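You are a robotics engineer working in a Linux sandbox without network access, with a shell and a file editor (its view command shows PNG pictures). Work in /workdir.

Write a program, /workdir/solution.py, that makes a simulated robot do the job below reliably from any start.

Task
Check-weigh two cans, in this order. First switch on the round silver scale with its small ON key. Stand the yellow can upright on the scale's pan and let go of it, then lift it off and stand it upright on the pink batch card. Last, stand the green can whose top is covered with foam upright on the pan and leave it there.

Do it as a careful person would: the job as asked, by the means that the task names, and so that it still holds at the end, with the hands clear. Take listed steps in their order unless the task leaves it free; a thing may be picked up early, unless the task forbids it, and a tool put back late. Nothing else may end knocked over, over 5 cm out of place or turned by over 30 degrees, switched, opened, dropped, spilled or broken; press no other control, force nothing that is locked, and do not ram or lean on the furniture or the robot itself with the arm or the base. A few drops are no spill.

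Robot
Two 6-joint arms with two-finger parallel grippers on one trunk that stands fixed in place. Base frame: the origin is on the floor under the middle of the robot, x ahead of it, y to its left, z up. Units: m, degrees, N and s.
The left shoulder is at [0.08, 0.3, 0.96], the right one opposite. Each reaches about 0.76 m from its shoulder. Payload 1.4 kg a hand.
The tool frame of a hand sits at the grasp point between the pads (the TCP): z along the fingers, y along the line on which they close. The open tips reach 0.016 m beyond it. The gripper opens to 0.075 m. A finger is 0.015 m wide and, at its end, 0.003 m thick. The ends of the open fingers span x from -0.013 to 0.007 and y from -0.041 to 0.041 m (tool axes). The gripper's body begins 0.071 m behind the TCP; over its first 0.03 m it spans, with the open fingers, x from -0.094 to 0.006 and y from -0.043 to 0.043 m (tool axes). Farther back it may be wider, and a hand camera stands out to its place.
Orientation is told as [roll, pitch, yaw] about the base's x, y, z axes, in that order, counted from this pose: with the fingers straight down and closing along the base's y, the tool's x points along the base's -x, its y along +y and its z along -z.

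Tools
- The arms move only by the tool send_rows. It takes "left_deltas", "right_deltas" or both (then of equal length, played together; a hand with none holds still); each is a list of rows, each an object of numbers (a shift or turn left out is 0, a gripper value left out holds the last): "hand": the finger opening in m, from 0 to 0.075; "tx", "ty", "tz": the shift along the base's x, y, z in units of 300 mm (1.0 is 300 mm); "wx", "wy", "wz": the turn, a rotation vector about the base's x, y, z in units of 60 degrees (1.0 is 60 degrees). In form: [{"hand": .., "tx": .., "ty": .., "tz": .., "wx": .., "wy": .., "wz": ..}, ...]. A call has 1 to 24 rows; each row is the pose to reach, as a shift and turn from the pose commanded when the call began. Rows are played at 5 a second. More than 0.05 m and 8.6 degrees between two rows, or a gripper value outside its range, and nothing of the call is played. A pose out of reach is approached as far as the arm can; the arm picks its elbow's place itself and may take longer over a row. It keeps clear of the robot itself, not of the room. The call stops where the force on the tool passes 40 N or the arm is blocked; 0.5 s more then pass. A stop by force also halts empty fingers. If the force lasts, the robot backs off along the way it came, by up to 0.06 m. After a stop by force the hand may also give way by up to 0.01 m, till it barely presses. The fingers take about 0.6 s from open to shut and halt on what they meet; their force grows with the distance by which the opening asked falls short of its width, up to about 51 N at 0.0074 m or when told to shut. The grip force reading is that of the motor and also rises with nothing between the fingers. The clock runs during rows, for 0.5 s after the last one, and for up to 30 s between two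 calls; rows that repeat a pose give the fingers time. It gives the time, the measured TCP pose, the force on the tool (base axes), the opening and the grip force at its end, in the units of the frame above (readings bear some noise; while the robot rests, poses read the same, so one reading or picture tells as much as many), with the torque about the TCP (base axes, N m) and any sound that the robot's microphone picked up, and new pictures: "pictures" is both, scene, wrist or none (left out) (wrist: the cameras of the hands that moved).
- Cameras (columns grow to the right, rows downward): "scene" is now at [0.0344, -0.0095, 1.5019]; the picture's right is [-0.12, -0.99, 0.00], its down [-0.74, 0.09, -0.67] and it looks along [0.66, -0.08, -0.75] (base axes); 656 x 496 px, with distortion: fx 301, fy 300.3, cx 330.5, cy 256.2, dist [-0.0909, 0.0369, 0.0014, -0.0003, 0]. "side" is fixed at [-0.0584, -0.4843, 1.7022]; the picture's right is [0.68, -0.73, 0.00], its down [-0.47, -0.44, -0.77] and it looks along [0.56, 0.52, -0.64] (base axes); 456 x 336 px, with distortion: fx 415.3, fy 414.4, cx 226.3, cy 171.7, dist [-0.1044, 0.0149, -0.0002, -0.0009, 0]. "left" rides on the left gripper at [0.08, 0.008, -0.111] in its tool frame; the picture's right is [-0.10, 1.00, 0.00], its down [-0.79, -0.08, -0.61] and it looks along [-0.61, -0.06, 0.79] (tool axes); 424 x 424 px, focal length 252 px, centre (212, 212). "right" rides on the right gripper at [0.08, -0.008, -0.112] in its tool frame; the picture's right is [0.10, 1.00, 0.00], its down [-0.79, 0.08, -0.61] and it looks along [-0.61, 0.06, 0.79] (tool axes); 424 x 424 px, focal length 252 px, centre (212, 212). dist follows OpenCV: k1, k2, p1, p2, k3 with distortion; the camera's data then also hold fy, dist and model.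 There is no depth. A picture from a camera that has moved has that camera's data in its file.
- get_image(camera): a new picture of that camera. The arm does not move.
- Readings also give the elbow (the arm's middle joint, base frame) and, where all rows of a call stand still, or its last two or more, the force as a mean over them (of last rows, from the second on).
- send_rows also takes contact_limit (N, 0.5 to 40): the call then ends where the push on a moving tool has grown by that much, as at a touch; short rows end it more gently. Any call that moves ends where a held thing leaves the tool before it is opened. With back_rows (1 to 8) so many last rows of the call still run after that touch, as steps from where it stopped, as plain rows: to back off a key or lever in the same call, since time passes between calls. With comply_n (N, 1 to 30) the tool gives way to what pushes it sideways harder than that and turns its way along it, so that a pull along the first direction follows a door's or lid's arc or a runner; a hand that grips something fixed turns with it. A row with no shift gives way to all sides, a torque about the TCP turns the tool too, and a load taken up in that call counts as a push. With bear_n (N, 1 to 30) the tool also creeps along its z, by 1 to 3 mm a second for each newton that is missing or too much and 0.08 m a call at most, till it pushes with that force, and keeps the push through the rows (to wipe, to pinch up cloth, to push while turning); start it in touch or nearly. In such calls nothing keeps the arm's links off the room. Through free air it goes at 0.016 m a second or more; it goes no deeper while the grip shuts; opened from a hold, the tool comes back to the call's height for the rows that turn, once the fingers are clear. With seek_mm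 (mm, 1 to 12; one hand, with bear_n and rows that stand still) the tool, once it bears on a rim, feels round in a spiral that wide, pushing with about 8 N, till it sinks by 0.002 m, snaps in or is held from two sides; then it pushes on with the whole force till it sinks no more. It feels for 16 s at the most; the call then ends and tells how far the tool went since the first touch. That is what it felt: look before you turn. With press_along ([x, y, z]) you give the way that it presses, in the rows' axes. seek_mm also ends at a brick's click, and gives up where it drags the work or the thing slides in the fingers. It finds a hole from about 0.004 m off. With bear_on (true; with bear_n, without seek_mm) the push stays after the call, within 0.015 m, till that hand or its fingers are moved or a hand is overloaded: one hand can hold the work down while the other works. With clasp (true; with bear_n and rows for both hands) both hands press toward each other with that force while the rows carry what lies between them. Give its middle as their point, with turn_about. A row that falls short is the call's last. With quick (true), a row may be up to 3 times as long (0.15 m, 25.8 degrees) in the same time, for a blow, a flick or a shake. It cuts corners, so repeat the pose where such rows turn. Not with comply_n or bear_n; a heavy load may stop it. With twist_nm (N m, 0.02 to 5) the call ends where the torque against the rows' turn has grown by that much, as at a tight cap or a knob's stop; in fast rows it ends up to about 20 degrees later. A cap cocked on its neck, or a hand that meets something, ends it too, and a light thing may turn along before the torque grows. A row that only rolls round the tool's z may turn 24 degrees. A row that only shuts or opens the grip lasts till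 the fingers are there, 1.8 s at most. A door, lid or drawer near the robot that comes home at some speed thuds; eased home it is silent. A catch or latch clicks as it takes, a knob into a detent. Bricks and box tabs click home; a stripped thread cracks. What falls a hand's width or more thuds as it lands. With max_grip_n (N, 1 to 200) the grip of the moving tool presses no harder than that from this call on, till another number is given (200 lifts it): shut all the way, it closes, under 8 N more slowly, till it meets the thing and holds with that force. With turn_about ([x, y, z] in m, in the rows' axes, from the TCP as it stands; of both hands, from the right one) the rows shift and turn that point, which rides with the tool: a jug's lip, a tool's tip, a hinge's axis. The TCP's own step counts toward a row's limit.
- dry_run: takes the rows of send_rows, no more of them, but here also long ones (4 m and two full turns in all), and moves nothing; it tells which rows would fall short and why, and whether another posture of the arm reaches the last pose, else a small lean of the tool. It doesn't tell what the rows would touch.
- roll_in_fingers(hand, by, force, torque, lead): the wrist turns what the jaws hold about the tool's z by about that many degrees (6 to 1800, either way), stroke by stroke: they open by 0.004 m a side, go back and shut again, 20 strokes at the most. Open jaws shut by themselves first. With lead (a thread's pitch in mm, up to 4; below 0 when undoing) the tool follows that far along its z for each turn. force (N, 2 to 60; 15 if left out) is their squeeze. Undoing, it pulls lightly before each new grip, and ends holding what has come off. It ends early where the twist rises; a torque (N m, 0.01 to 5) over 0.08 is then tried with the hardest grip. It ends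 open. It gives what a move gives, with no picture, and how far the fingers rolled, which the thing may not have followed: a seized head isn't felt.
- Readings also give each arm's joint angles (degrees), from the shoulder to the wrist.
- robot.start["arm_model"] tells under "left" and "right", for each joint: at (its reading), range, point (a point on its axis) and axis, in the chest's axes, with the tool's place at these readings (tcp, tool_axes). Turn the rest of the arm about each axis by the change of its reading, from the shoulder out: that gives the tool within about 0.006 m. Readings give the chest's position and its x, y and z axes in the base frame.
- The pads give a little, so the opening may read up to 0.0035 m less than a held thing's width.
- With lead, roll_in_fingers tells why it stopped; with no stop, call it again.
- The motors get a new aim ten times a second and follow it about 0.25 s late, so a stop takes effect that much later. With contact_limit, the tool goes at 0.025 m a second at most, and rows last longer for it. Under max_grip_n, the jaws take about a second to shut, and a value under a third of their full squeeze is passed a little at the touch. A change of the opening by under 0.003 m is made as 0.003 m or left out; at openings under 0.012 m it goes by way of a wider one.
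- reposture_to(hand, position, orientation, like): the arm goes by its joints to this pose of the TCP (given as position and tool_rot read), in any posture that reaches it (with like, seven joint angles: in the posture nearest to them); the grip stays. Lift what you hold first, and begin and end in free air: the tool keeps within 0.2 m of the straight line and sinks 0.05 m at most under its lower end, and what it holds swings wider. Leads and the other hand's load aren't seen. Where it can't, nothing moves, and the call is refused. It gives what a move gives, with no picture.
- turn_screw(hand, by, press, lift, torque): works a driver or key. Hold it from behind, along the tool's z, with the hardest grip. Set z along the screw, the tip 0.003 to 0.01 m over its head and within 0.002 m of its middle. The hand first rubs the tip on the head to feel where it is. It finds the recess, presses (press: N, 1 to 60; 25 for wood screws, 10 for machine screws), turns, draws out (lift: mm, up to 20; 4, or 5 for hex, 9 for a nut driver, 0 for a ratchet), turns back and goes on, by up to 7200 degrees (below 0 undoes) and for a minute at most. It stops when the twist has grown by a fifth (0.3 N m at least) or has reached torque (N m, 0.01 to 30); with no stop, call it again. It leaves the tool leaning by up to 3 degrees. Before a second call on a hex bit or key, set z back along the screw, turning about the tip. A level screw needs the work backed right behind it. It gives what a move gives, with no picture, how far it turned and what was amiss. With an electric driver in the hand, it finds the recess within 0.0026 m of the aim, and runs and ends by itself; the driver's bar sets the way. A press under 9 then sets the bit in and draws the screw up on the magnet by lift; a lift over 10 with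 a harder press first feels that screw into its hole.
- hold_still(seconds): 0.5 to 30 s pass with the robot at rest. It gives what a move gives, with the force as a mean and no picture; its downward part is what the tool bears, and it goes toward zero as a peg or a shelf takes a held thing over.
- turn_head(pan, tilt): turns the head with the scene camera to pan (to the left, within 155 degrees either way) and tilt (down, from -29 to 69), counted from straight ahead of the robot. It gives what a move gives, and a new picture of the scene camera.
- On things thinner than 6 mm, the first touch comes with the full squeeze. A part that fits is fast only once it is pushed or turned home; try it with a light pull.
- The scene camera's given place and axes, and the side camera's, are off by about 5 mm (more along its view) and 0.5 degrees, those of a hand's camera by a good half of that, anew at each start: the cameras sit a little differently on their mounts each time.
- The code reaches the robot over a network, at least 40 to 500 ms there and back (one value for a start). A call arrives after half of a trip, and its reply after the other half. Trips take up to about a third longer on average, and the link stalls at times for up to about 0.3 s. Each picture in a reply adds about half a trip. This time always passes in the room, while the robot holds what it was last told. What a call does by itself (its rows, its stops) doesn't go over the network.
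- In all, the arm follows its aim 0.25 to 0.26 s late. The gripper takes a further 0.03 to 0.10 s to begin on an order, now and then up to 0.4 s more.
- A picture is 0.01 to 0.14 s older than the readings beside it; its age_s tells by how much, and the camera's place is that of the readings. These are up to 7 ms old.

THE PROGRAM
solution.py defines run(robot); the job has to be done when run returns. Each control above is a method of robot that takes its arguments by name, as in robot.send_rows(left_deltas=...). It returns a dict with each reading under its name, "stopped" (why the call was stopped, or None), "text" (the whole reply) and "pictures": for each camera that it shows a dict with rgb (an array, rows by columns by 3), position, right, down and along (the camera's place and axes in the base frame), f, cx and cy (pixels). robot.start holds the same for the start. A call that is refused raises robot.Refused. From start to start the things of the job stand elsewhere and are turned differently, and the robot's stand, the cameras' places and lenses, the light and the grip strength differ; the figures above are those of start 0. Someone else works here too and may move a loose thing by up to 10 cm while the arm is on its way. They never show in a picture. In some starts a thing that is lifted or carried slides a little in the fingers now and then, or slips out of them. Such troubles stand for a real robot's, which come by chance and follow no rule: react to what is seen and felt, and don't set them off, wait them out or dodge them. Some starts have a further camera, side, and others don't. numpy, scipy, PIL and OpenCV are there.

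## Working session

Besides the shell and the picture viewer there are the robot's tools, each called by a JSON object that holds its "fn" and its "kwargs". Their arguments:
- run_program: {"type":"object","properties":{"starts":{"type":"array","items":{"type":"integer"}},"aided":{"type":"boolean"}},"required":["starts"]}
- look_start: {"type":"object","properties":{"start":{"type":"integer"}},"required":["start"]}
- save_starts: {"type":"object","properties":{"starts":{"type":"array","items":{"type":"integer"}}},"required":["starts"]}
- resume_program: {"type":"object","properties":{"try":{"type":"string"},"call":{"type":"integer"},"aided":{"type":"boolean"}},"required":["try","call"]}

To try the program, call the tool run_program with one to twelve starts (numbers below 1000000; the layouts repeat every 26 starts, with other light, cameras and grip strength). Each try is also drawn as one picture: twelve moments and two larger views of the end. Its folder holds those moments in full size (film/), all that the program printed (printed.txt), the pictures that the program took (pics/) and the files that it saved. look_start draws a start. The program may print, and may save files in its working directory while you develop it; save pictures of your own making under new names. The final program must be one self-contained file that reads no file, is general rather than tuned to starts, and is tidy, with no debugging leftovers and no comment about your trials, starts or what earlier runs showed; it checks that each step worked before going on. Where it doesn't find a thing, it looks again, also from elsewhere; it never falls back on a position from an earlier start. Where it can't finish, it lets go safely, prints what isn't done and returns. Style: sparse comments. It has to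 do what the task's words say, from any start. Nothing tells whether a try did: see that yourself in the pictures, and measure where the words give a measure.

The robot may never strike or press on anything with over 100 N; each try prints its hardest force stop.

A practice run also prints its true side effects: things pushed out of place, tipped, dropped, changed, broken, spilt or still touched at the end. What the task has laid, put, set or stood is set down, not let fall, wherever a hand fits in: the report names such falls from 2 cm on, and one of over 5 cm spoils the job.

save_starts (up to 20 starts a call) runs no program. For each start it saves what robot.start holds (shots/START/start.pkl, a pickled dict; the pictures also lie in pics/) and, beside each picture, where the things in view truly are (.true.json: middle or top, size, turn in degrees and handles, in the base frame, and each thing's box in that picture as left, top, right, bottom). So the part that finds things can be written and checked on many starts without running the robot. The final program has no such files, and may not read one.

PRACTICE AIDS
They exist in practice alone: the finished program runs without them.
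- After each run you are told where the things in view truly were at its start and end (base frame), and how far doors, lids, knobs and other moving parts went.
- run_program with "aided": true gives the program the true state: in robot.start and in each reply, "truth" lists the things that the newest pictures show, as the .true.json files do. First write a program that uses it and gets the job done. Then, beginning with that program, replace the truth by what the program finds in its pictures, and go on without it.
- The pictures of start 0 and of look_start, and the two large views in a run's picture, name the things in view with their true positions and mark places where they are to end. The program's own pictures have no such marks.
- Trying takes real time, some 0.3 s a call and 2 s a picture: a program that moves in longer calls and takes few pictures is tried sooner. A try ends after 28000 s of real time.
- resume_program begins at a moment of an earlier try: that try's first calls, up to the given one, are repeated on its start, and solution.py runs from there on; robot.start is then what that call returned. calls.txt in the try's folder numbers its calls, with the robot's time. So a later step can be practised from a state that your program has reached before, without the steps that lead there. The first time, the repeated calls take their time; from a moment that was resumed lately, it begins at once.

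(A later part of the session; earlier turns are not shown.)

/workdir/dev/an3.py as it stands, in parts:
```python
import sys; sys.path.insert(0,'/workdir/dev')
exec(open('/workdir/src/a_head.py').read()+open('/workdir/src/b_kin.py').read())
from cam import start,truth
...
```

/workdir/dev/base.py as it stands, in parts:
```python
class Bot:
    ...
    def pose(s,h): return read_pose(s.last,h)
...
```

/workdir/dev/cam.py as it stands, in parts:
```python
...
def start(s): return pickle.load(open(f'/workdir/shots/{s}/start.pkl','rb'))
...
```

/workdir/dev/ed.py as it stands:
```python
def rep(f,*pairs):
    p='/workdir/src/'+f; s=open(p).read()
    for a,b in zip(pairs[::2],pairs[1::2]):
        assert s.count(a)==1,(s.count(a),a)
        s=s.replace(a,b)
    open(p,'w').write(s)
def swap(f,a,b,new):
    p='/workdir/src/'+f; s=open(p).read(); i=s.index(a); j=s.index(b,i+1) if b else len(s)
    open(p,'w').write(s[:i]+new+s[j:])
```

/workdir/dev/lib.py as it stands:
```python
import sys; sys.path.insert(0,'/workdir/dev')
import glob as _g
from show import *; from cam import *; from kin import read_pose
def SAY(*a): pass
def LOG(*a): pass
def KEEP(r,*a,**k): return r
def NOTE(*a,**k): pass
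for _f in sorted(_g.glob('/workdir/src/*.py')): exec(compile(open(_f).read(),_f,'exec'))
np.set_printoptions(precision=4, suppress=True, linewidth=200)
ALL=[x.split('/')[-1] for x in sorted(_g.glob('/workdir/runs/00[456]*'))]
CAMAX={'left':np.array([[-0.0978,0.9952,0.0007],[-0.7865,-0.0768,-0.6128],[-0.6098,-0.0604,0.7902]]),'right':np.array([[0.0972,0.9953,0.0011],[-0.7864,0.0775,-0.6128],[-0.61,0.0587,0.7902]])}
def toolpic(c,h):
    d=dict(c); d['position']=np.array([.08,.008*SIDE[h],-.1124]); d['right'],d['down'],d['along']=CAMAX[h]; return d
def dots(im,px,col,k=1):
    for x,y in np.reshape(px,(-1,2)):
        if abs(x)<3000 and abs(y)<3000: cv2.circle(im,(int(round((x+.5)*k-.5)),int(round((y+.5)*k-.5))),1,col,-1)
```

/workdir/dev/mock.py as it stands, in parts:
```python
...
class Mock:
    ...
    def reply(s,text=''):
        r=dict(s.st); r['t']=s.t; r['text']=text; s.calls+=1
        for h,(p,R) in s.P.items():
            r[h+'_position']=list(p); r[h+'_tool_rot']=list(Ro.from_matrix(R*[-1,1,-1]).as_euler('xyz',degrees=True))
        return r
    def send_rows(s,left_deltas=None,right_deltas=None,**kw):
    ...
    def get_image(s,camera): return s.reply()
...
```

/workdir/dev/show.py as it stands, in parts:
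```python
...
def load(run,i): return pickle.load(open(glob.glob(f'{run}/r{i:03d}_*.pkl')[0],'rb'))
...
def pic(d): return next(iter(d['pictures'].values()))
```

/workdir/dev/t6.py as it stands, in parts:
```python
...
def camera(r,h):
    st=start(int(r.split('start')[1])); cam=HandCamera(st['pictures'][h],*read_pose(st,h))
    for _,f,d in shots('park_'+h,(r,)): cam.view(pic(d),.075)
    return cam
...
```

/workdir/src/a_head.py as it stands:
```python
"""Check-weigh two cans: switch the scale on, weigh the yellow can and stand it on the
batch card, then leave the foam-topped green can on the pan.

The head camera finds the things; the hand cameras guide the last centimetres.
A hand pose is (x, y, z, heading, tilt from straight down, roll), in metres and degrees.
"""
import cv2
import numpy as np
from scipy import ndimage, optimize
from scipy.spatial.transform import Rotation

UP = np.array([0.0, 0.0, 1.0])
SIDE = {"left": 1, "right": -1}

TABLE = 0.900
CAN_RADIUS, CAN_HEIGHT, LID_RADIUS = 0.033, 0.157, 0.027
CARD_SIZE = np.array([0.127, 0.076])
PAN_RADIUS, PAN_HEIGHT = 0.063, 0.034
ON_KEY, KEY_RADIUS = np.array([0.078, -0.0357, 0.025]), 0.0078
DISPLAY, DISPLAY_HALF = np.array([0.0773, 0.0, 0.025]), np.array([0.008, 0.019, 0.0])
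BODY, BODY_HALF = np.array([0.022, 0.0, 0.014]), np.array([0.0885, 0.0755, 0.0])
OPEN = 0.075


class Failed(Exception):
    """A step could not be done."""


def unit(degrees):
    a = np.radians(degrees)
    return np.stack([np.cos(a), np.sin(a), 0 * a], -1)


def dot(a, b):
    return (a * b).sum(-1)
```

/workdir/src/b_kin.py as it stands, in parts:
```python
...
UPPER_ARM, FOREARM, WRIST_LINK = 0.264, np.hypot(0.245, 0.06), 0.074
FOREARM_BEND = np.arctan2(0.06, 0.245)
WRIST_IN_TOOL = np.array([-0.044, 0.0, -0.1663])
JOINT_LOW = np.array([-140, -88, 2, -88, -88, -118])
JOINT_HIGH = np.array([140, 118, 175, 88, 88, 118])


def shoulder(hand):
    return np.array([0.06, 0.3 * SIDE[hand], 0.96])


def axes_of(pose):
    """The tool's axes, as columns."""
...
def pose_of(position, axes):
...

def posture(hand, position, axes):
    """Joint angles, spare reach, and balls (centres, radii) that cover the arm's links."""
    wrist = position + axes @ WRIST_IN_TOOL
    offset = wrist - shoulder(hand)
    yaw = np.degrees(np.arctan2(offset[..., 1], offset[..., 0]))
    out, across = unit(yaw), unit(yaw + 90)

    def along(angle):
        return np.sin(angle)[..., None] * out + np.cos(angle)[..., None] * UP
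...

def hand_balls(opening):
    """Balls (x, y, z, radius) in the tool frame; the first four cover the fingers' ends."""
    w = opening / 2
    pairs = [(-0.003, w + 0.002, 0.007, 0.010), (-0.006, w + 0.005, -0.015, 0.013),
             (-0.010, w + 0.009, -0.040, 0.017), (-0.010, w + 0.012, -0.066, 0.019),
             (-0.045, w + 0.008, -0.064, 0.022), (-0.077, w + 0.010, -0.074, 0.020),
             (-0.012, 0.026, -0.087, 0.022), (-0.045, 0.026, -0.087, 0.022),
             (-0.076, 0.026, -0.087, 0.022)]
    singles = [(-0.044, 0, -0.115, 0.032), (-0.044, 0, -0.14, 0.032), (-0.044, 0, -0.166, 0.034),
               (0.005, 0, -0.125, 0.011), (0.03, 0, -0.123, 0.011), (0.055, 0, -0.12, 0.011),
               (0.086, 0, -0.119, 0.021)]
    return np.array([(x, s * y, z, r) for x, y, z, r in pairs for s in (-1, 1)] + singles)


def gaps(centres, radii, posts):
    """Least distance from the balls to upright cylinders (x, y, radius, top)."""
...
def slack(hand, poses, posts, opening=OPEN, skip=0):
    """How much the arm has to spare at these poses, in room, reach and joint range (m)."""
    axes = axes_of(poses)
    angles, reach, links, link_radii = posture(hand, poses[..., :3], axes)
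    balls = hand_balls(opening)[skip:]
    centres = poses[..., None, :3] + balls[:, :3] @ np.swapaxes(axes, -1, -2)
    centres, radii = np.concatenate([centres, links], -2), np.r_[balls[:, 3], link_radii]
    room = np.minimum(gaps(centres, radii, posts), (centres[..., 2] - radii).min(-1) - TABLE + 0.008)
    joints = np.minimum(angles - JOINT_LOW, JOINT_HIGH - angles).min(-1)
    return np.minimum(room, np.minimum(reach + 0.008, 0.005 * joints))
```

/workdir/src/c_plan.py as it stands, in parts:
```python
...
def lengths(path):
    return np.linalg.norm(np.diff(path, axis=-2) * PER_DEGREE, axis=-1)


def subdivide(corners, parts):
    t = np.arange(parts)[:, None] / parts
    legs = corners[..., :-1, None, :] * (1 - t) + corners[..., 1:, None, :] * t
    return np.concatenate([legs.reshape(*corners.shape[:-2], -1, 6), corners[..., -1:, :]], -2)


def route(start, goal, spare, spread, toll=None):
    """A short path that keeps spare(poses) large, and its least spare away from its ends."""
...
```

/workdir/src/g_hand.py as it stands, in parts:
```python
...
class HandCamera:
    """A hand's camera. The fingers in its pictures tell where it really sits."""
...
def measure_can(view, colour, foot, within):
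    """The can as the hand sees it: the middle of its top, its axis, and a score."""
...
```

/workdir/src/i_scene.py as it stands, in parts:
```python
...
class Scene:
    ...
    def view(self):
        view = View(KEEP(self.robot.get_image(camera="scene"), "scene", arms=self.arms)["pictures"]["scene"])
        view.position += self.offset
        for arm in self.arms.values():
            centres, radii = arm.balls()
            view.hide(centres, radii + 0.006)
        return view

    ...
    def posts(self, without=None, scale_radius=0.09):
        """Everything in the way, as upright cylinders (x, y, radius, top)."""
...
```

```bash
cd /workdir && cat runs/007_start0/log.txt | cut -c1-220
```

```text
   [3.3 l n13] [ 239.1  459.2 1145. ] [35 49  0] lead [1 1 5] F [ 1 -1 -2] w 75.0 0  
   pic 0 left pilsn [0.398, 0.083, 0.978] 0; batch [0.546, 0.028, 0.901] 0; foamy [0.541, 0.199, 0.978] 0
   [6.8 r n13] [ 240.4 -458.7 1149.9] [-35  50   0] lead [ 0 -1  0] F [-1  0  1] w 75.0 0  
   pic 1 right pilsn [0.398, 0.083, 0.978] 0; batch [0.546, 0.028, 0.901] 0; foamy [0.541, 0.199, 0.978] 0
   pic 2 scene pilsn [0.398, 0.083, 0.978] 0; batch [0.546, 0.028, 0.901] 0; foamy [0.541, 0.199, 0.978] 0
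search yellow [0.4073 0.0889 0.9   ] 0.6296
search green [0.5456 0.2085 0.9   ] 0.6003
search scale [  0.5627  -0.2051 -50.5741] 0.9251 row [[0.39800000000000013, -0.25199999999999945], [0.39400000000000013, -0.3239999999999995], [0.40600000000000014, -0.3959999999999996], [0.40600000000000014, -0.47599999
  card [ 0.5532  0.0344 52.1454] 0.9843
board 0.6767 card [ 0.5532  0.0344 52.1454]
   pic 3 scene pilsn [0.398, 0.083, 0.978] 0; batch [0.546, 0.028, 0.901] 0; foamy [0.541, 0.199, 0.978] 0
search yellow [0.4063 0.0882 0.9   ] 0.6367
search green [0.544  0.2076 0.9   ] 0.6059
search scale [  0.5623  -0.2064 -49.5534] 0.9002 row [[0.39800000000000013, -0.25199999999999945], [0.39400000000000013, -0.3239999999999995], [0.40600000000000014, -0.3959999999999996], [0.41000000000000014, -0.47599999
  card [ 0.5526  0.034  52.553 ] 0.9839
board 0.6733 card [ 0.5526  0.034  52.553 ]
press right [  0.5803  -0.2919   0.94     0.      20.     -90.    ] 0.0314
   [13.5 r n2] [ 240.4 -459.2 1150.2] [-35  50   0] lead [ 0 -1  0] F [1 0 2] w 0.0 33  
right travel [  0.565  -0.292   1.015   0.     20.    -90.   ] least 0.03 5
   [19.5 r n24] [ 564.3 -293.8 1019.1] [  0  20 -90] lead [ 1  2 -4] F [-8  0 -4] w 0.0 33  
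   pic 4 right pilsn [0.398, 0.083, 0.978] 0; batch [0.546, 0.028, 0.901] 0; foamy [0.541, 0.199, 0.978] 0
key [ 0.5803 -0.294   0.9265] [-0.0055 -0.0051  0.0015] 0.9581
   [22.0 r n6] [ 574.4 -294.3  982.6] [ -3  20 -89] lead [ 1  0 -5] F [2 0 2] w 0.0 34  
   [23.1 r n2] [ 574.1 -295.8  981.1] [ -5  20 -90] lead [ 2 -1 -4] F [-3  0 -1] w 0.0 33  
   pic 5 right pilsn [0.398, 0.083, 0.978] 0; batch [0.546, 0.028, 0.901] 0; foamy [0.541, 0.199, 0.978] 0
key [ 0.5792 -0.2961  0.9253] [-0.001  -0.0021  0.0003] 0.928
   [24.8 r n4] [ 575.2 -297.4  950.8] [ -6  19 -91] lead [ 0 -2  3] F [7 1 2] w 0.0 34  
   [25.8 r n2] [ 573.4 -298.   953.1] [ -6  20 -91] lead [ 0 -2  7] F [ 3  1 -1] w 0.0 34  
   [26.9 r n2] [ 573.7 -298.3  957.3] [ -5  20 -90] lead [ 0 -2  7] F [5 1 2] w 0.0 34  
   pic 6 right pilsn [0.398, 0.083, 0.978] 0; batch [0.546, 0.028, 0.901] 0; foamy [0.541, 0.199, 0.978] 0
key [ 0.5783 -0.2977  0.928 ] [-0.0019 -0.0037  0.003 ] 0.9245
   [28.2 r n2] [ 572.9 -299.5  957.5] [ -5  20 -90] lead [ 0 -3  5] F [7 2 2] w 0.0 34  
goal [  0.5726  -0.3002   0.9431  -5.      20.     -90.    ]
   [31.3 r n14] [ 572. -301.  942.] [ -5  22 -90] lead [0 0 0] F [-5  0 -1] w 0.0 34 STOP stopped in row 12 (right hand): the force on the tool changed by as much as was asked; the commanded pose now lies on the row's li
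   pic 7 right pilsn [0.398, 0.083, 0.978] 0; batch [0.546, 0.028, 0.901] 0; foamy [0.541, 0.199, 0.978] 0
   [33.3 r n6] [ 570.8 -301.   984.6] [ -5  21 -90] lead [ 1  0 -3] F [-7  0 -3] w 0.0 34  
   pic 8 right pilsn [0.398, 0.083, 0.978] 0; batch [0.546, 0.028, 0.901] 0; foamy [0.541, 0.199, 0.978] 0
   [35.1 r n5] [ 558.8 -301.5 1001.2] [ -6  20 -91] lead [-2  2 11] F [ 0  0 -2] w 0.0 34  
right travel [  0.24  -0.46   1.15 -35.    50.     0.  ] least 0.038 5
   [40.8 r n23] [ 241.7 -462.1 1149.9] [-34  50   0] lead [-2  2  0] F [1 1 3] w 0.0 34  
   [42.4 r n2] [ 241.9 -461.8 1149.8] [-34  50   0] lead [-2  2  0] F [ 0  1 -1] w 75.0 0  
   pic 9 scene pilsn [0.398, 0.083, 0.978] 0; batch [0.546, 0.028, 0.901] 0; foamy [0.541, 0.199, 0.978] 0
  see yellow [0.4014 0.0831 0.9   ] 0.63 None 0.0
  see green [0.5384 0.2024 0.9   ] 0.6 None 0.0
  card [ 0.5471  0.0286 52.0808] 0.9839
== move yellow pan right [ 0.4014  0.0831  1.022  38.2941 65.      0.    ] None 0.029
right travel [ 0.335  0.03   1.022 38.294 65.     0.   ] least 0.044 2
   [48.1 r n23] [ 334.9   23.8 1016.9] [39 65  0] lead [0 7 5] F [-1 -3 -2] w 75.0 0  
   pic 10 right pilsn [0.398, 0.083, 0.978] 0; batch [0.546, 0.028, 0.901] 0; foamy [0.541, 0.199, 0.978] 0
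can [0.4026 0.0929 0.9057] [-0.0151 -0.0014  0.9999] 0.85 aim [ 0.4008  0.0927  1.0276 38.14   65.0004 -0.3646] plan [ 0.4014  0.0831  1.022  38.2941 65.      0.    ]
   [50.6 r n7] [ 364.    66.  1033.7] [39 66  0] lead [-1  4 -1] F [-2 -3 -2] w 75.0 0  
   [51.6 r n2] [ 363.1   66.  1033.5] [38 66  0] lead [-1  1 -6] F [ 1 -1  1] w 75.0 0  
   [52.6 r n2] [ 362.4   63.9 1028.2] [38 65 -1] lead [ 0  1 -5] F [1 0 1] w 75.0 0  
   pic 11 right pilsn [0.398, 0.083, 0.978] 0; batch [0.546, 0.028, 0.901] 0; foamy [0.541, 0.199, 0.978] 0
can [0.4009 0.0874 0.9054] [0.0113 0.0154 0.9998] 0.82 aim [ 0.4023  0.0893  1.0274 38.1986 65.0002 -0.226 ] plan [ 0.4014  0.0831  1.022  38.2941 65.      0.    ]
   [54.5 r n4] [ 382.7   74.4 1022.1] [38 64 -1] lead [2 2 0] F [-3 -3 -2] w 75.0 0  
   [55.6 r n2] [ 384.4   75.1 1025. ] [38 65  0] lead [2 3 2] F [-3 -3 -2] w 75.0 0  
   [57.4 r n6] [ 406.    93.3 1029.7] [38 65  0] lead [ 1  1 -1] F [-4 -3 -1] w 75.0 0  
   pic 12 right pilsn [0.398, 0.083, 0.978] 0; batch [0.546, 0.028, 0.901] 0; foamy [0.541, 0.199, 0.978] 0
   [59.2 r n4] [ 406.8   92.6 1030. ] [38 65  0] lead [ 1  2 -1] F [-3 -3  0] w 64.1 51  
   pic 13 right pilsn [0.397, 0.084, 0.979] 1; batch [0.546, 0.028, 0.901] 0; foamy [0.541, 0.199, 0.978] 0
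carry [[  0.4068   0.0926   1.055   38.0601  65.4006  -0.1831]
 [  0.4543   0.0242   1.0535  10.7776  65.4006  -0.1831]
 [  0.4779  -0.0512   1.0554  -6.9706  65.4006  -0.1831]
 [  0.5062  -0.0985   1.0866 -27.5721  65.4006  -0.1831]
 [  0.5599  -0.2141   1.089  -39.8985  65.4006  -0.1831]] 0.0295
   [61.5 r n5] [ 401.4   86.3 1030.5] [38 61 -1] lead [ 6  8 23] F [-4 -5 -5] w 64.0 51  
   [63.0 r n4] [ 401.8   87.3 1031.2] [38 61 -1] lead [10 12 42] F [-4 -4 -6] w 64.0 50  
   [64.4 r n4] [ 405.7   92.2 1040.8] [38 63 -1] lead [10 11 52] F [-1 -2 -6] w 64.0 51  
   [65.6 r n3] [ 407.1   94.3 1046.2] [38 64 -1] lead [ 9 10 58] F [ 0 -1 -5] w 64.0 50  
   pic 14 right pilsn [0.398, 0.086, 0.993] 1; batch [0.546, 0.028, 0.901] 0; foamy [0.541, 0.199, 0.978] 0
   [70.0 r n18] [ 483.3  -52.  1084.9] [-7 65  4] lead [ 9  2 34] F [-5 -5 -9] w 63.9 50  
   [74.0 r n17] [ 562.2 -204.4 1118.6] [-37  62   6] lead [ 7  0 28] F [-4 -2 -7] w 63.9 50  
   [75.5 r n4] [ 565.  -208.  1083.9] [-39  63   1] lead [ 3 -4 39] F [8 6 0] w 63.9 50  
   [76.5 r n2] [ 562.2 -213.7 1088.3] [-40  65   0] lead [ 1 -3 39] F [ 6  2 -3] w 63.9 49  
   [77.5 r n2] [ 561.1 -213.7 1088.3] [-40  65   0] lead [ 1 -4 39] F [ 7  4 -1] w 63.9 50  
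   pic 15 right pilsn [0.557, -0.208, 1.037] 4; batch [0.546, 0.028, 0.901] 0; foamy [0.541, 0.199, 0.978] 0
   pic 16 scene pilsn [0.557, -0.208, 1.037] 4; batch [0.546, 0.028, 0.901] 0; foamy [0.541, 0.199, 0.978] 0
  see green [0.5387 0.2023 0.9   ] 0.62 None 0.0
  card [ 0.5457  0.0287 53.6212] 0.9976
leave [  0.5599  -0.2141   1.064  -39.8985  65.4006  -0.1831]
   [79.3 r n18] [ 554.6 -212.4 1063.5] [-40  62  -4] lead [0 0 0] F [-1 -1 -4] w 63.9 50 STOP stopped in row 3 (right hand): the force on the tool changed by as much as was asked; the commanded pose now lies on the row's
   pic 17 right pilsn [0.545, -0.207, 1.014] 3; batch [0.546, 0.028, 0.901] 0; foamy [0.541, 0.199, 0.978] 0
   [80.9 r n3] [ 558.1 -214.6 1071.9] [-41  64  -3] lead [-4  2 -8] F [ 1 -1 -3] w 74.9 0  
   pic 18 right pilsn [0.545, -0.21, 1.012] 1; batch [0.546, 0.028, 0.901] 0; foamy [0.541, 0.199, 0.978] 0
   [83.8 r n10] [ 497.6 -157.5 1081.6] [-40  65  -1] lead [ -7   1 -14] F [ 0 -1 -3] w 74.9 0  
   pic 19 right pilsn [0.53, -0.198, 1.012] 0; batch [0.546, 0.028, 0.901] 0; foamy [0.541, 0.199, 0.978] 0
right travel [  0.24  -0.46   1.15 -35.    50.     0.  ] least 0.028 2
   [88.2 r n18] [ 246.1 -462.2 1172.5] [-35  53   4] lead [ -6   2 -23] F [1 2 0] w 74.9 0  
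   pic 20 scene pilsn [0.53, -0.198, 1.012] 0; batch [0.546, 0.028, 0.901] 0; foamy [0.541, 0.199, 0.978] 0
  see yellow [ 0.5656 -0.2098  0.9   ] 0.66 [ 0.5325 -0.1966  0.934 ] 0.66
  see green [0.5373 0.2021 0.9   ] 0.6 None 0.0
  card [ 0.5468  0.0294 53.3419] 0.994
== move yellow pan right [  0.5325  -0.1966   1.056  -42.6565  65.       0.    ] None 0.0287
right travel [  0.47   -0.139   1.056 -42.656  65.      0.   ] least 0.034 5
   [93.8 r n19] [ 474.5 -142.4 1079.6] [-42  68   4] lead [ -5   3 -24] F [-1 -6 -3] w 74.9 0  
   pic 21 right pilsn [0.53, -0.198, 1.012] 0; batch [0.546, 0.028, 0.901] 0; foamy [0.541, 0.199, 0.978] 0
can [ 0.541  -0.2147  0.9314] [-0.0123  0.0497  0.9987] 0.79 aim [  0.5395  -0.2087   1.0532 -43.1838  65.0052  -1.2478] plan [  0.5325  -0.1966   1.056  -42.6565  65.       0.    ]
   [96.4 r n7] [ 505.5 -174.  1057.2] [-43  66  -1] lead [ -6   2 -28] F [-2 -1  0] w 74.9 0  
   [97.5 r n2] [ 505.4 -174.9 1052. ] [-43  65  -2] lead [ -6   1 -26] F [1 2 1] w 74.9 0  
   pic 22 right pilsn [0.53, -0.198, 1.012] 0; batch [0.546, 0.028, 0.901] 0; foamy [0.541, 0.199, 0.978] 0
can [ 0.5368 -0.2085  0.9362] [ 0.0358 -0.0094  0.9993] 0.83 aim [  0.5411  -0.2096   1.0582 -42.9803  65.002   -0.7663] plan [  0.5325  -0.1966   1.056  -42.6565  65.       0.    ]
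   [99.4 r n4] [ 521.2 -196.3 1056. ] [-43  65  -2] lead [ -2   3 -23] F [-3 -2 -2] w 74.9 0  
   [100.4 r n2] [ 525.4 -193.8 1060.5] [-43  65   0] lead [ -3   2 -26] F [-3 -2 -1] w 74.9 0  
   [102.2 r n6] [ 543.9 -212.9 1058.2] [-43  65  -1] lead [ -3   2 -26] F [-5 -1 -2] w 74.9 0  
   pic 23 right pilsn [0.53, -0.198, 1.012] 0; batch [0.546, 0.028, 0.901] 0; foamy [0.541, 0.199, 0.978] 0
   [104.1 r n4] [ 544.6 -212.6 1058.4] [-43  65  -1] lead [ -4   2 -26] F [-4 -2  0] w 62.7 52  
   pic 24 right pilsn [0.53, -0.197, 1.012] 0; batch [0.546, 0.028, 0.901] 0; foamy [0.541, 0.199, 0.978] 0
carry [[  0.5446  -0.2126   1.0834 -42.9843  65.1131  -0.8353]
 [  0.5484  -0.213    1.0834 -42.2129  65.1131  -0.8353]
 [  0.5522  -0.2133   1.0834 -41.4414  65.1131  -0.8353]
 [  0.5561  -0.2137   1.0834 -40.67    65.1131  -0.8353]
 [  0.5599  -0.2141   1.0834 -39.8985  65.1131  -0.8353]] 0.04
   [106.5 r n5] [ 542.  -210.9 1059.9] [-44  63  -4] lead [-1  0 -3] F [-5 -3 -5] w 62.7 52  
   [107.7 r n3] [ 544.5 -209.4 1070.9] [-43  63  -3] lead [-2 -3  5] F [-4 -3 -8] w 62.7 51  
   [109.0 r n3] [ 546.5 -210.1 1073.6] [-43  64  -2] lead [-4 -5 12] F [ 4  3 -4] w 62.7 51  
   [110.0 r n2] [ 547.5 -210.7 1081. ] [-42  65  -1] lead [-6 -6 13] F [ 4  3 -3] w 62.7 51  
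   pic 25 right pilsn [0.533, -0.194, 1.033] 1; batch [0.546, 0.028, 0.901] 0; foamy [0.541, 0.199, 0.978] 0
   [111.4 r n3] [ 558.  -217.5 1086.7] [-41  66  -1] lead [-4 -3  9] F [ 7  5 -2] w 62.7 51  
   [112.5 r n2] [ 558.1 -214.7 1084.2] [-40  65  -1] lead [-3 -3  9] F [ 5  2 -3] w 62.7 51  
   pic 26 right pilsn [0.543, -0.199, 1.036] 1; batch [0.546, 0.028, 0.901] 0; foamy [0.541, 0.199, 0.978] 0
   pic 27 scene pilsn [0.543, -0.199, 1.036] 1; batch [0.546, 0.028, 0.901] 0; foamy [0.541, 0.199, 0.978] 0
  see green [0.5383 0.2022 0.9   ] 0.63 None 0.0
  card [ 0.5458  0.0286 53.6304] 0.9985
leave [  0.5599  -0.2141   1.0584 -39.8985  65.1131  -0.8353]
   [114.1 r n19] [ 552.2 -212.8 1062.7] [-40  62  -5] lead [0 0 0] F [ 0  0 -3] w 62.7 51 STOP stopped in row 2 (right hand): the force on the tool changed by as much as was asked; the commanded pose now lies on the row'
   pic 28 right pilsn [0.533, -0.199, 1.016] 5; batch [0.546, 0.028, 0.901] 0; foamy [0.541, 0.199, 0.978] 0
   [115.5 r n3] [ 555.2 -214.1 1067.7] [-40  63  -4] lead [-3  1 -5] F [ 0  0 -2] w 74.8 0  
   pic 29 right pilsn [0.529, -0.2, 1.013] 1; batch [0.546, 0.028, 0.901] 0; foamy [0.541, 0.199, 0.978] 0
   [118.3 r n10] [ 492.5 -161.8 1081.3] [-41  65  -3] lead [ -5   4 -15] F [-1 -2 -3] w 74.8 0  
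   pic 30 right pilsn [0.507, -0.184, 1.013] 1; batch [0.546, 0.028, 0.901] 0; foamy [0.541, 0.199, 0.978] 0
right travel [  0.24  -0.46   1.15 -35.    50.     0.  ] least 0.027 2
   [122.7 r n18] [ 246.  -462.5 1169. ] [-35  53   4] lead [ -6   3 -19] F [-2 -1 -4] w 74.7 0  
   pic 31 scene pilsn [0.389, -0.074, 0.933] 90; batch [0.546, 0.028, 0.901] 0; foamy [0.541, 0.199, 0.978] 0
  see yellow [ 0.3789 -0.0783  0.9   ] 0.2 None 0.0
  see green [0.5383 0.2023 0.9   ] 0.6 None 0.0
  card [ 0.5466  0.0293 53.1007] 0.9955
== move yellow card right [  0.5568  -0.2115   1.056  -39.8985  65.       0.    ] None 0.029
right travel [  0.492  -0.157   1.056 -39.899  65.      0.   ] least 0.036 5
   [128.1 r n19] [ 494.  -162.5 1078.2] [-40  68   3] lead [ -2   6 -22] F [-2 -3 -1] w 74.7 0  
   pic 32 right pilsn [0.389, -0.074, 0.933] 90; batch [0.546, 0.028, 0.901] 0; foamy [0.541, 0.199, 0.978] 0
can [ 0.5658 -0.2111  0.9284] [-0.0258 -0.0134  0.9996] 0.14 aim [  0.5627  -0.2127   1.053  -39.3968  65.0047   1.1871] plan [  0.5568  -0.2115   1.056  -39.8985  65.       0.    ]
   [130.3 r n6] [ 527.8 -179.2 1058.1] [-39  66   3] lead [ -5   3 -27] F [-1  0  1] w 74.7 0  
   [131.3 r n2] [ 527.3 -180.5 1054. ] [-39  65   2] lead [ -6   1 -27] F [0 1 2] w 74.7 0  
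   [132.3 r n2] [ 525.3 -181.6 1052.4] [-40  65   1] lead [ -5   1 -26] F [-2 -1  1] w 74.7 0  
   pic 33 right pilsn [0.389, -0.074, 0.933] 90; batch [0.546, 0.028, 0.901] 0; foamy [0.541, 0.199, 0.978] 0
can [ 0.5702 -0.1948  0.9266] [ 0.0264 -0.0128  0.9996] 0.15 aim [  0.5734  -0.1964   1.053  -40.0322  65.0003  -0.3163] plan [  0.5568  -0.2115   1.056  -39.8985  65.       0.    ]
   [134.3 r n5] [ 555.5 -182.1 1050.6] [-40  65   0] lead [ -4   1 -24] F [-5 -3 -2] w 74.7 0  
   [136.1 r n6] [ 574.8 -200.5 1052.3] [-40  64  -1] lead [ -3   2 -23] F [-5 -2 -1] w 74.7 0  
   pic 34 right pilsn [0.389, -0.074, 0.933] 90; batch [0.546, 0.028, 0.901] 0; foamy [0.541, 0.199, 0.978] 0
   [138.1 r n4] [ 577.6 -199.5 1054.1] [-40  65   0] lead [ -5   1 -25] F [-1  0  0] w 0.0 37  
   pic 35 right pilsn [0.389, -0.074, 0.933] 90; batch [0.546, 0.028, 0.901] 0; foamy [0.541, 0.199, 0.978] 0
```

View /workdir/runs/007_start0/film.png

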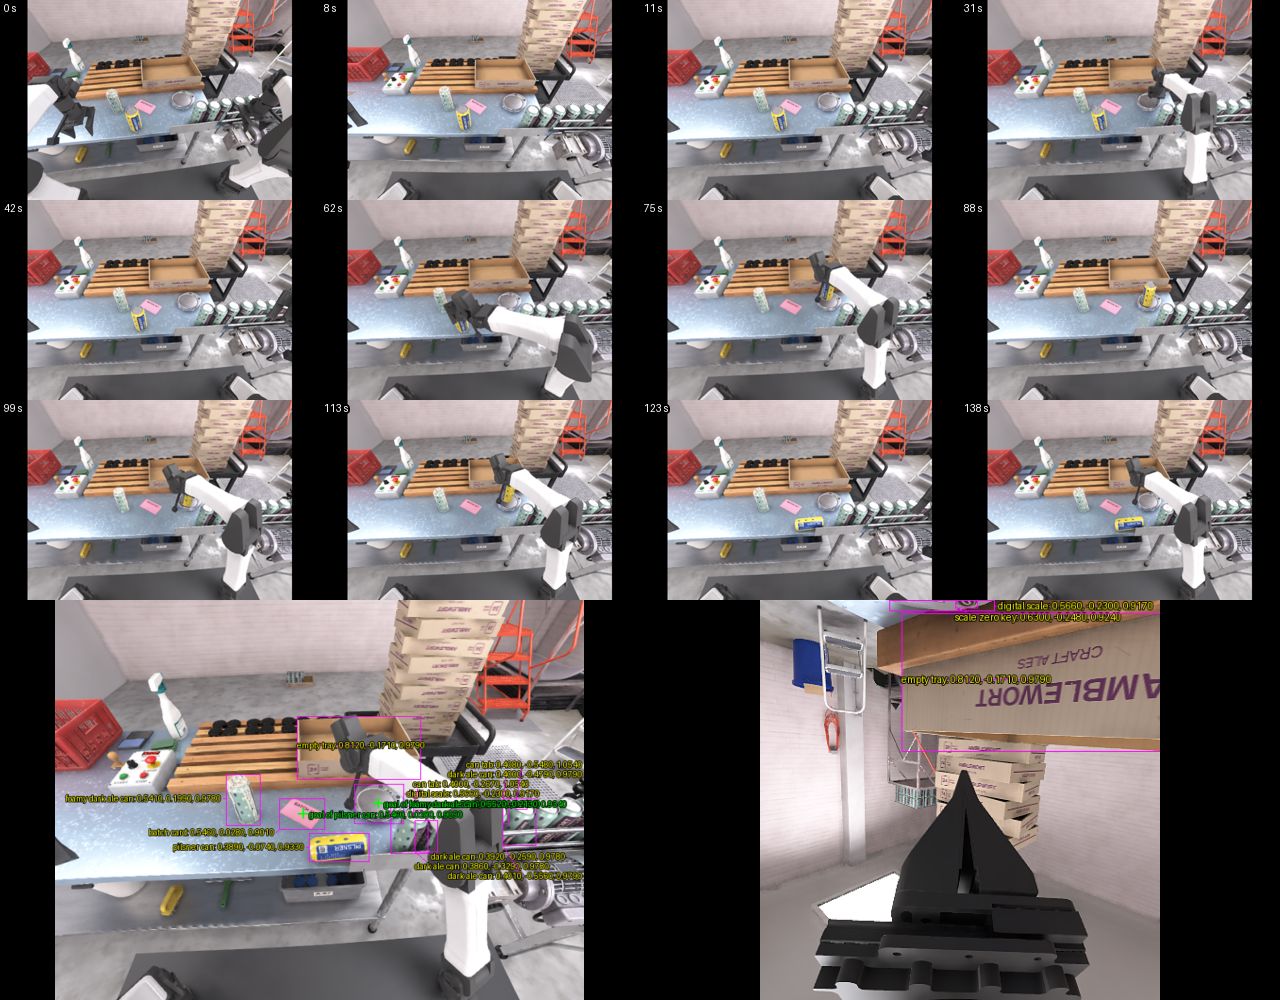

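```bash
cd /workdir && grep STOP runs/007_start0/log.txt | cut -c60-700; sed -n 18,26p runs/007_start0/calls.txt | cut -c1-300; cat dev/show.py; python3 - <<'E'
import sys; sys.path.insert(0,'dev')
from lib import *
import pickle
ims=[pickle.load(open(f'runs/007_start0/r{i:03d}_right.pkl','rb'))['pictures']['right']['rgb'] for i in (4,6,7,12,13,15,17,18,19)]
im=np.vstack([np.hstack([x[:330] for x in ims[i:i+3]]) for i in (0,3,6)])
cv2.imwrite('/tmp/a.png',im[...,::-1])
E
```

```text
 0] F [-5  0 -1] w 0.0 34 STOP stopped in row 12 (right hand): the force on the tool changed by as much as was asked; the commanded pose now lies on the row's line, as far along as the tool got ['heard: click', "stopped in row 12 (right hand): the force on the tool changed by as much as was asked; the commanded pose now lies on the row's line, as far along as the tool got"]
0 0 0] F [-1 -1 -4] w 63.9 50 STOP stopped in row 3 (right hand): the force on the tool changed by as much as was asked; the commanded pose now lies on the row's line, as far along as the tool got ["stopped in row 3 (right hand): the force on the tool changed by as much as was asked; the commanded pose now lies on the row's line, as far along as the tool got"]
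[0 0 0] F [ 0  0 -3] w 62.7 51 STOP stopped in row 2 (right hand): the force on the tool changed by as much as was asked; the commanded pose now lies on the row's line, as far along as the tool got ["stopped in row 2 (right hand): the force on the tool changed by as much as was asked; the commanded pose now lies on the row's line, as far along as the tool got"]
18 26.9 s get_image
19 28.2 s send_rows
20 31.3 s send_rows
21 31.4 s get_image
22 33.3 s send_rows
23 33.4 s get_image
24 35.1 s send_rows
25 40.8 s send_rows
26 42.4 s send_rows
import sys, pickle, glob, cv2, numpy as np
# show.py run cam idx... [--crop]
def load(run,i): return pickle.load(open(glob.glob(f'{run}/r{i:03d}_*.pkl')[0],'rb'))
def sheet(ims,cols,out,w=None):
    H=max(i.shape[0] for i in ims); W=max(i.shape[1] for i in ims)
    ims=[cv2.copyMakeBorder(i,0,H-i.shape[0],0,W-i.shape[1],cv2.BORDER_CONSTANT) for i in ims]
    while len(ims)%cols: ims.append(np.zeros_like(ims[0]))
    im=np.vstack([np.hstack(ims[i:i+cols]) for i in range(0,len(ims),cols)])
    if w: im=cv2.resize(im,(w,int(im.shape[0]*w/im.shape[1])),interpolation=cv2.INTER_AREA)
    cv2.imwrite(out,im)
def shots(pattern,runs=('004_start5','005_start22','006_start2','006_start3','006_start10','006_start19','006_start20')):
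    for r in runs:
        for f in sorted(glob.glob(f'/workdir/runs/{r}/r*_{pattern}.pkl')): yield r,f,pickle.load(open(f,'rb'))
def pic(d): return next(iter(d['pictures'].values()))
```

View /tmp/a.png

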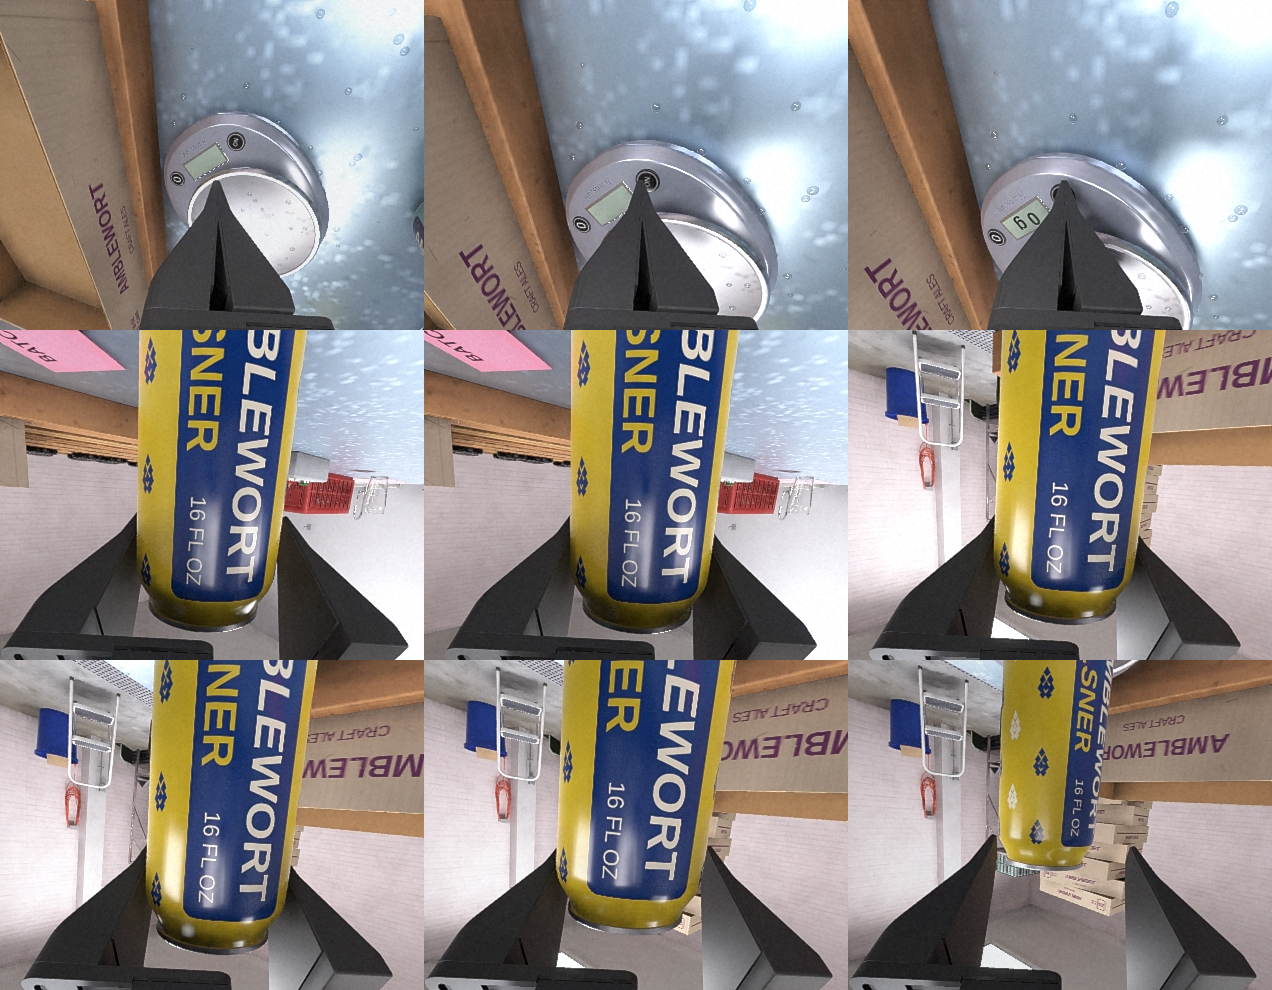

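```bash
cd /workdir
python3 - <<'E'
import sys; sys.path.insert(0,'dev')
from ed import *
swap('b_kin.py','def posture(','def hand_balls','''class Posture:
    """Where the arm's joints are when its tool has these positions and axes."""

    def __init__(self, hand, position, axes):
        self.position, self.axes = position, axes
        self.wrist = position + axes @ WRIST_IN_TOOL
        offset = self.wrist - shoulder(hand)
        yaw = np.degrees(np.arctan2(offset[..., 1], offset[..., 0]))
        out, self.across = unit(yaw), unit(yaw + 90)

        def along(angle):
            return np.sin(angle)[..., None] * out + np.cos(angle)[..., None] * UP

        pitch = np.arctan2(dot(axes[..., 2], out), axes[..., 2, 2]) % (2 * np.pi)
        self.back = along(pitch - np.pi / 2)
        self.cuff = self.wrist - WRIST_LINK * along(pitch)
        self.root = shoulder(hand) + 0.02 * out
        r, h = dot(self.cuff - self.root, out), (self.cuff - self.root)[..., 2]
        cosine = (r * r + h * h - UPPER_ARM ** 2 - FOREARM ** 2) / (2 * UPPER_ARM * FOREARM)
        bend = np.arccos(np.clip(cosine, -1, 1))
        lean = np.arctan2(r, h) - np.arctan2(FOREARM * np.sin(bend), UPPER_ARM + FOREARM * np.cos(bend))
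        fore = lean + bend + FOREARM_BEND
        self.elbow = self.root + UPPER_ARM * along(lean)
        self.crook = self.elbow + 0.05 * along(fore - np.pi / 2)
        self.spare_reach = UPPER_ARM + FOREARM - np.hypot(r, h)
        self.angles = np.degrees(np.stack([
            np.radians(yaw), lean, bend + FOREARM_BEND, pitch - fore,
            np.arcsin(np.clip(dot(axes[..., 2], self.across), -1, 1)),
            np.arctan2(dot(axes[..., 1], self.back), -dot(axes[..., 0], self.back))], -1))

    def balls(self, opening, skip=0):
        """Centres and radii of balls that cover the hand and the arm."""
        hand = hand_balls(opening)[skip:]
        links = [self.wrist + 0.07 * self.back, (self.wrist + self.cuff) / 2,
                 *(self.cuff + t * (self.crook - self.cuff) for t in (0, 0.25, 0.5, 0.75)),
                 self.elbow, 0.75 * self.elbow + 0.25 * self.root]
        centres = self.position[..., None, :] + hand[:, :3] @ np.swapaxes(self.axes, -1, -2)
        return (np.concatenate([centres, np.stack(links, -2)], -2),
                np.r_[hand[:, 3], 0.038, 0.036, 0.04, 0.038, 0.04, 0.044, 0.048, 0.04])

    def braced(self, load):
        """The position and axes to command so that the soft joints stay here under a load (N)."""
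        position, axes = self.position, self.axes
        joints = [(self.wrist, self.axes[..., 2]), (self.wrist, self.back), (self.cuff, self.across),
                  (self.elbow, self.across), (self.root, self.across)]
        for (point, axis), stiffness in zip(joints, STIFFNESS[::-1]):
            torque = load * np.cross(axis, self.position - point)[..., 2]
            turn = Rotation.from_rotvec(axis * (torque / stiffness)[..., None])
            position, axes = point + turn.apply(position - point), turn.as_matrix() @ axes
        return position, axes


''')
swap('b_kin.py','    axes = axes_of(poses)\n    angles, reach',None,'''    arm = Posture(hand, poses[..., :3], axes_of(poses))
    centres, radii = arm.balls(opening, skip)
    room = np.minimum(gaps(centres, radii, posts), (centres[..., 2] - radii).min(-1) - TABLE + 0.008)
    joints = np.minimum(arm.angles - JOINT_LOW, JOINT_HIGH - arm.angles).min(-1)
    return np.minimum(room, np.minimum(arm.spare_reach + 0.008, 0.005 * joints))

''')
rep('b_kin.py','JOINT_HIGH = np.array([140, 118, 175, 88, 88, 118])\n','JOINT_HIGH = np.array([140, 118, 175, 88, 88, 118])\nSTIFFNESS = [80, 80, 10, 10, 10]  # N m/rad, from the shoulder\'s pitch outward\n')
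E
cat > src/d_arm.py <<'E'

# ---------------------------------------------------------------- moving an arm

class Arm:
    """One arm: its readings, the pose last commanded, and moves along paths."""

    def __init__(self, robot, hand):
        self.robot, self.hand = robot, hand
        self.read(robot.start)
        self.aim, self.load = (self.position, self.axes), 0.0
        self.camera = HandCamera(robot.start["pictures"][hand], self.position, self.axes)

    def read(self, reply):
        rot = Rotation.from_euler("xyz", reply[self.hand + "_tool_rot"], degrees=True)
        self.position = np.array(reply[self.hand + "_position"])
        self.axes = rot.as_matrix() * [-1, 1, -1]
        self.pose = pose_of(self.position, self.axes)
        self.posture = Posture(self.hand, self.position, self.axes)
        self.opening = reply[self.hand + "_gripper_width"]
        self.reply = reply

    def send(self, positions, axes, opening=None):
        """Command these poses in turn; raises Stopped if the call ends early."""
        turns = Rotation.from_matrix(axes @ self.aim[1].T).as_rotvec(degrees=True)
        rows = [dict(zip(("tx", "ty", "tz", "wx", "wy", "wz"), row))
                for row in np.c_[(positions - self.aim[0]) / 0.3, turns / 60].tolist()]
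        if opening is not None:
            rows = [dict(row, hand=opening) for row in rows]
        self.read(self.robot.send_rows(**{self.hand + "_deltas": rows}))
        self.aim = positions[-1], axes[-1]
        LOG(self, rows)
        if self.reply["stopped"] or "out of reach" in self.reply["text"]:
            self.aim, self.load = (self.position, self.axes), 0.0
            raise Stopped(self.reply["stopped"] or "out of reach")

    def follow(self, corners, speed=0.15, load=None, keep_lead=True):
        """Go along the corners, ending braced for the load. What the command now leads the
        tool by, beyond that bracing, is either kept or faded out on the way."""
        load = self.load if load is None else load
        path = subdivide(np.array([self.pose, *corners]), 40)
        done = np.r_[0, np.cumsum(lengths(path) + 1e-9)]
        done /= done[-1]
        positions, axes = Posture(self.hand, path[:, :3], axes_of(path)).braced(self.load + done * (load - self.load))
        share = 1 - done[:, None] * (not keep_lead)
        lead_turn = Rotation.from_matrix(self.aim[1] @ axes[0].T).as_rotvec()
        positions = positions + share * (self.aim[0] - positions[0])
        turned = Rotation.from_rotvec(share * lead_turn) * Rotation.from_matrix(axes)
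        steps = np.maximum(np.linalg.norm(np.diff(positions, axis=0), axis=1),
                           0.25 * (turned[1:] * turned[:-1].inv()).magnitude())
        run = np.r_[0, np.cumsum(steps + 1e-9)]
        count = int(np.ceil(run[-1] / (speed / 5) * 1.25))
        self.load = load
        for chunk in np.array_split(np.arange(count), int(np.ceil(count / 23))):
            t = np.r_[np.arange(1, len(chunk) + 1) / len(chunk), 1]
            at = ((chunk[0] + len(chunk) * (t - 0.04 * np.sin(2 * np.pi * t))) / count).clip(0, 1) * run[-1]
            self.send(np.stack([np.interp(at, run, column) for column in positions.T], -1),
                      Slerp(run, turned)(at).as_matrix())

    def settle(self, pose, aside=0.002, height=0.004, tries=3):
        """Correct the command until the tool reads at the pose."""
        for _ in range(tries):
            miss = pose - self.pose
            if np.hypot(*miss[:2]) < aside and abs(miss[2]) < height and np.abs(miss[3:]).max() < 2:
                break
            self.follow([self.pose + 0.8 * miss], 0.06)

    def grip(self, opening, rows=2):
        self.send(*(np.array([part] * rows) for part in self.aim), opening)

    def look(self):
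        picture = KEEP(self.robot.get_image(camera=self.hand), self.hand, arm=self)["pictures"][self.hand]
        return self.camera.view(picture, self.opening)[0]

    def travel(self, goal, posts):
        """Take the empty hand to the goal, round the posts."""
        path, least = route(self.pose, goal, lambda p: slack(self.hand, p, posts, self.opening),
                            np.array([0.06, 0.06, 0.06, 20, 12, 15]))
        SAY(self.hand, 'travel', goal.round(3), 'least', round(float(least), 3), len(path))
        self.follow(path[1:], keep_lead=False)
E
python3 - <<'E'
import sys; sys.path.insert(0,'/workdir/dev')
from ed import *
rep('a_head.py','import Rotation\n','import Rotation, Slerp\n','''    """A step could not be done."""
''','''    """A step could not be done."""


class Stopped(Exception):
    """A move ended early."""
''')
rep('i_scene.py','centres, radii = arm.balls()','centres, radii = arm.posture.balls(arm.opening)')
E
python3 - <<'E'
import sys; sys.path.insert(0,'/workdir/dev')
from lib import *
for p,obs in [([.4071,.0943,1.0462,38,64,-1],'9 10 58'),([.4833,-.052,1.0849,-7,65,4],'9 2 34'),([.5622,-.2044,1.1186,-37,62,6],'7 0 28'),([.5611,-.2137,1.0883,-40,65,0],'1 -4 39')]:
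    p=np.array(p); P=Posture('right',p[:3],axes_of(p)); q,A=P.braced(4.8); print(((q-p[:3])*1000).round(),obs,(pose_of(q,A)-p)[3:].round(1),P.angles.round())
import pickle
for i,foot in [(11,[.4,.087,.9]),(12,[.4,.087,.9]),(13,[.4,.087,.9]),(15,[.557,-.21,.96]),(17,[.55,-.21,.934]),(18,[.55,-.21,.934]),(22,[.54,-.21,.934]),(23,[.54,-.21,.934]),(24,[.54,-.21,.934]),(28,[.545,-.205,.934]),(29,[.545,-.205,.934])]:
    d=pickle.load(open(f'/workdir/runs/007_start0/r{i:03d}_right.pkl','rb')); a=d['arms']['right']
    cam=HandCamera(pic(d),a['position'],a['axes']); cam.shift=a['shift']; cam.sureness=9
    v,pos,ax=cam.view(pic(d),a['opening'])
    top,axis,s=measure_can(v,'yellow',np.array(foot),0.03)
    h=(top-pos)@axis; c=top-h*axis; pose=pose_of(pos,ax)
    print(i,'ahead %.1f across %.1f below top %.1f'%((c-pos)@unit(pose[3])*1e3,(c-pos)@ax[:,1]*1e3,h*1e3),'lean',np.degrees([axis@unit(pose[3]),axis@ax[:,1]]).round(1),round(s,2),a['shift'])
E
```

```text
[ 9.  9. 46.] 9 10 58 [0.4 8.3 2. ] [ 52.  13.  96.   7. -13.   5.]
[ 8.  2. 35.] 9 2 34 [0.6 5.3 5.2] [ 42.  13.  86.  26. -43.  30.]
[ 4. -3. 31.] 7 0 28 [0.6 4.4 5.1] [ 23.  29.  51.  56. -50.  45.]
[ 4. -3. 31.] 1 -4 39 [0.2 4.1 4.9] [ 23.  26.  65.  45. -54.  40.]
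11 ahead 47.2 across -4.9 below top 34.9 lean [ 1.1 -0.2] 0.82 [ 0.0014  0.0006 -0.0042]
12 ahead -9.0 across -4.6 below top 36.4 lean [-0.5  0.6] 0.7 [ 0.0014  0.0006 -0.0041]
13 ahead -11.4 across -0.2 below top 41.8 lean [-3.6  1.4] 0.68 [ 0.0014  0.0006 -0.0041]
15 ahead -6.9 across 1.7 below top 32.2 lean [0.4 0.8] 0.7 [ 0.0014  0.0006 -0.0041]
17 ahead -11.7 across 0.1 below top 38.7 lean [-1.8 -0.9] 0.68 [ 0.0014  0.0006 -0.0041]
18 ahead -12.1 across -5.3 below top 18.2 lean [-0.5 -1.6] 0.72 [ 0.0014  0.0006 -0.0041]
22 ahead 49.5 across -1.5 below top 42.7 lean [ 1.8 -0.4] 0.83 [ 0.0014  0.0006 -0.0041]
23 ahead -14.3 across 0.7 below top 37.3 lean [0.4 1.4] 0.69 [ 0.0014  0.0006 -0.0041]
24 ahead -15.5 across 0.4 below top 29.0 lean [-0.3  0.6] 0.69 [ 0.0014  0.0006 -0.0041]
28 ahead -14.2 across 0.8 below top 25.6 lean [4.7 1.2] 0.67 [ 0.0014  0.0006 -0.0041]
29 ahead -21.2 across -7.1 below top 25.2 lean [-1.1 -1.2] 0.7 [ 0.0014  0.0006 -0.0041]
```

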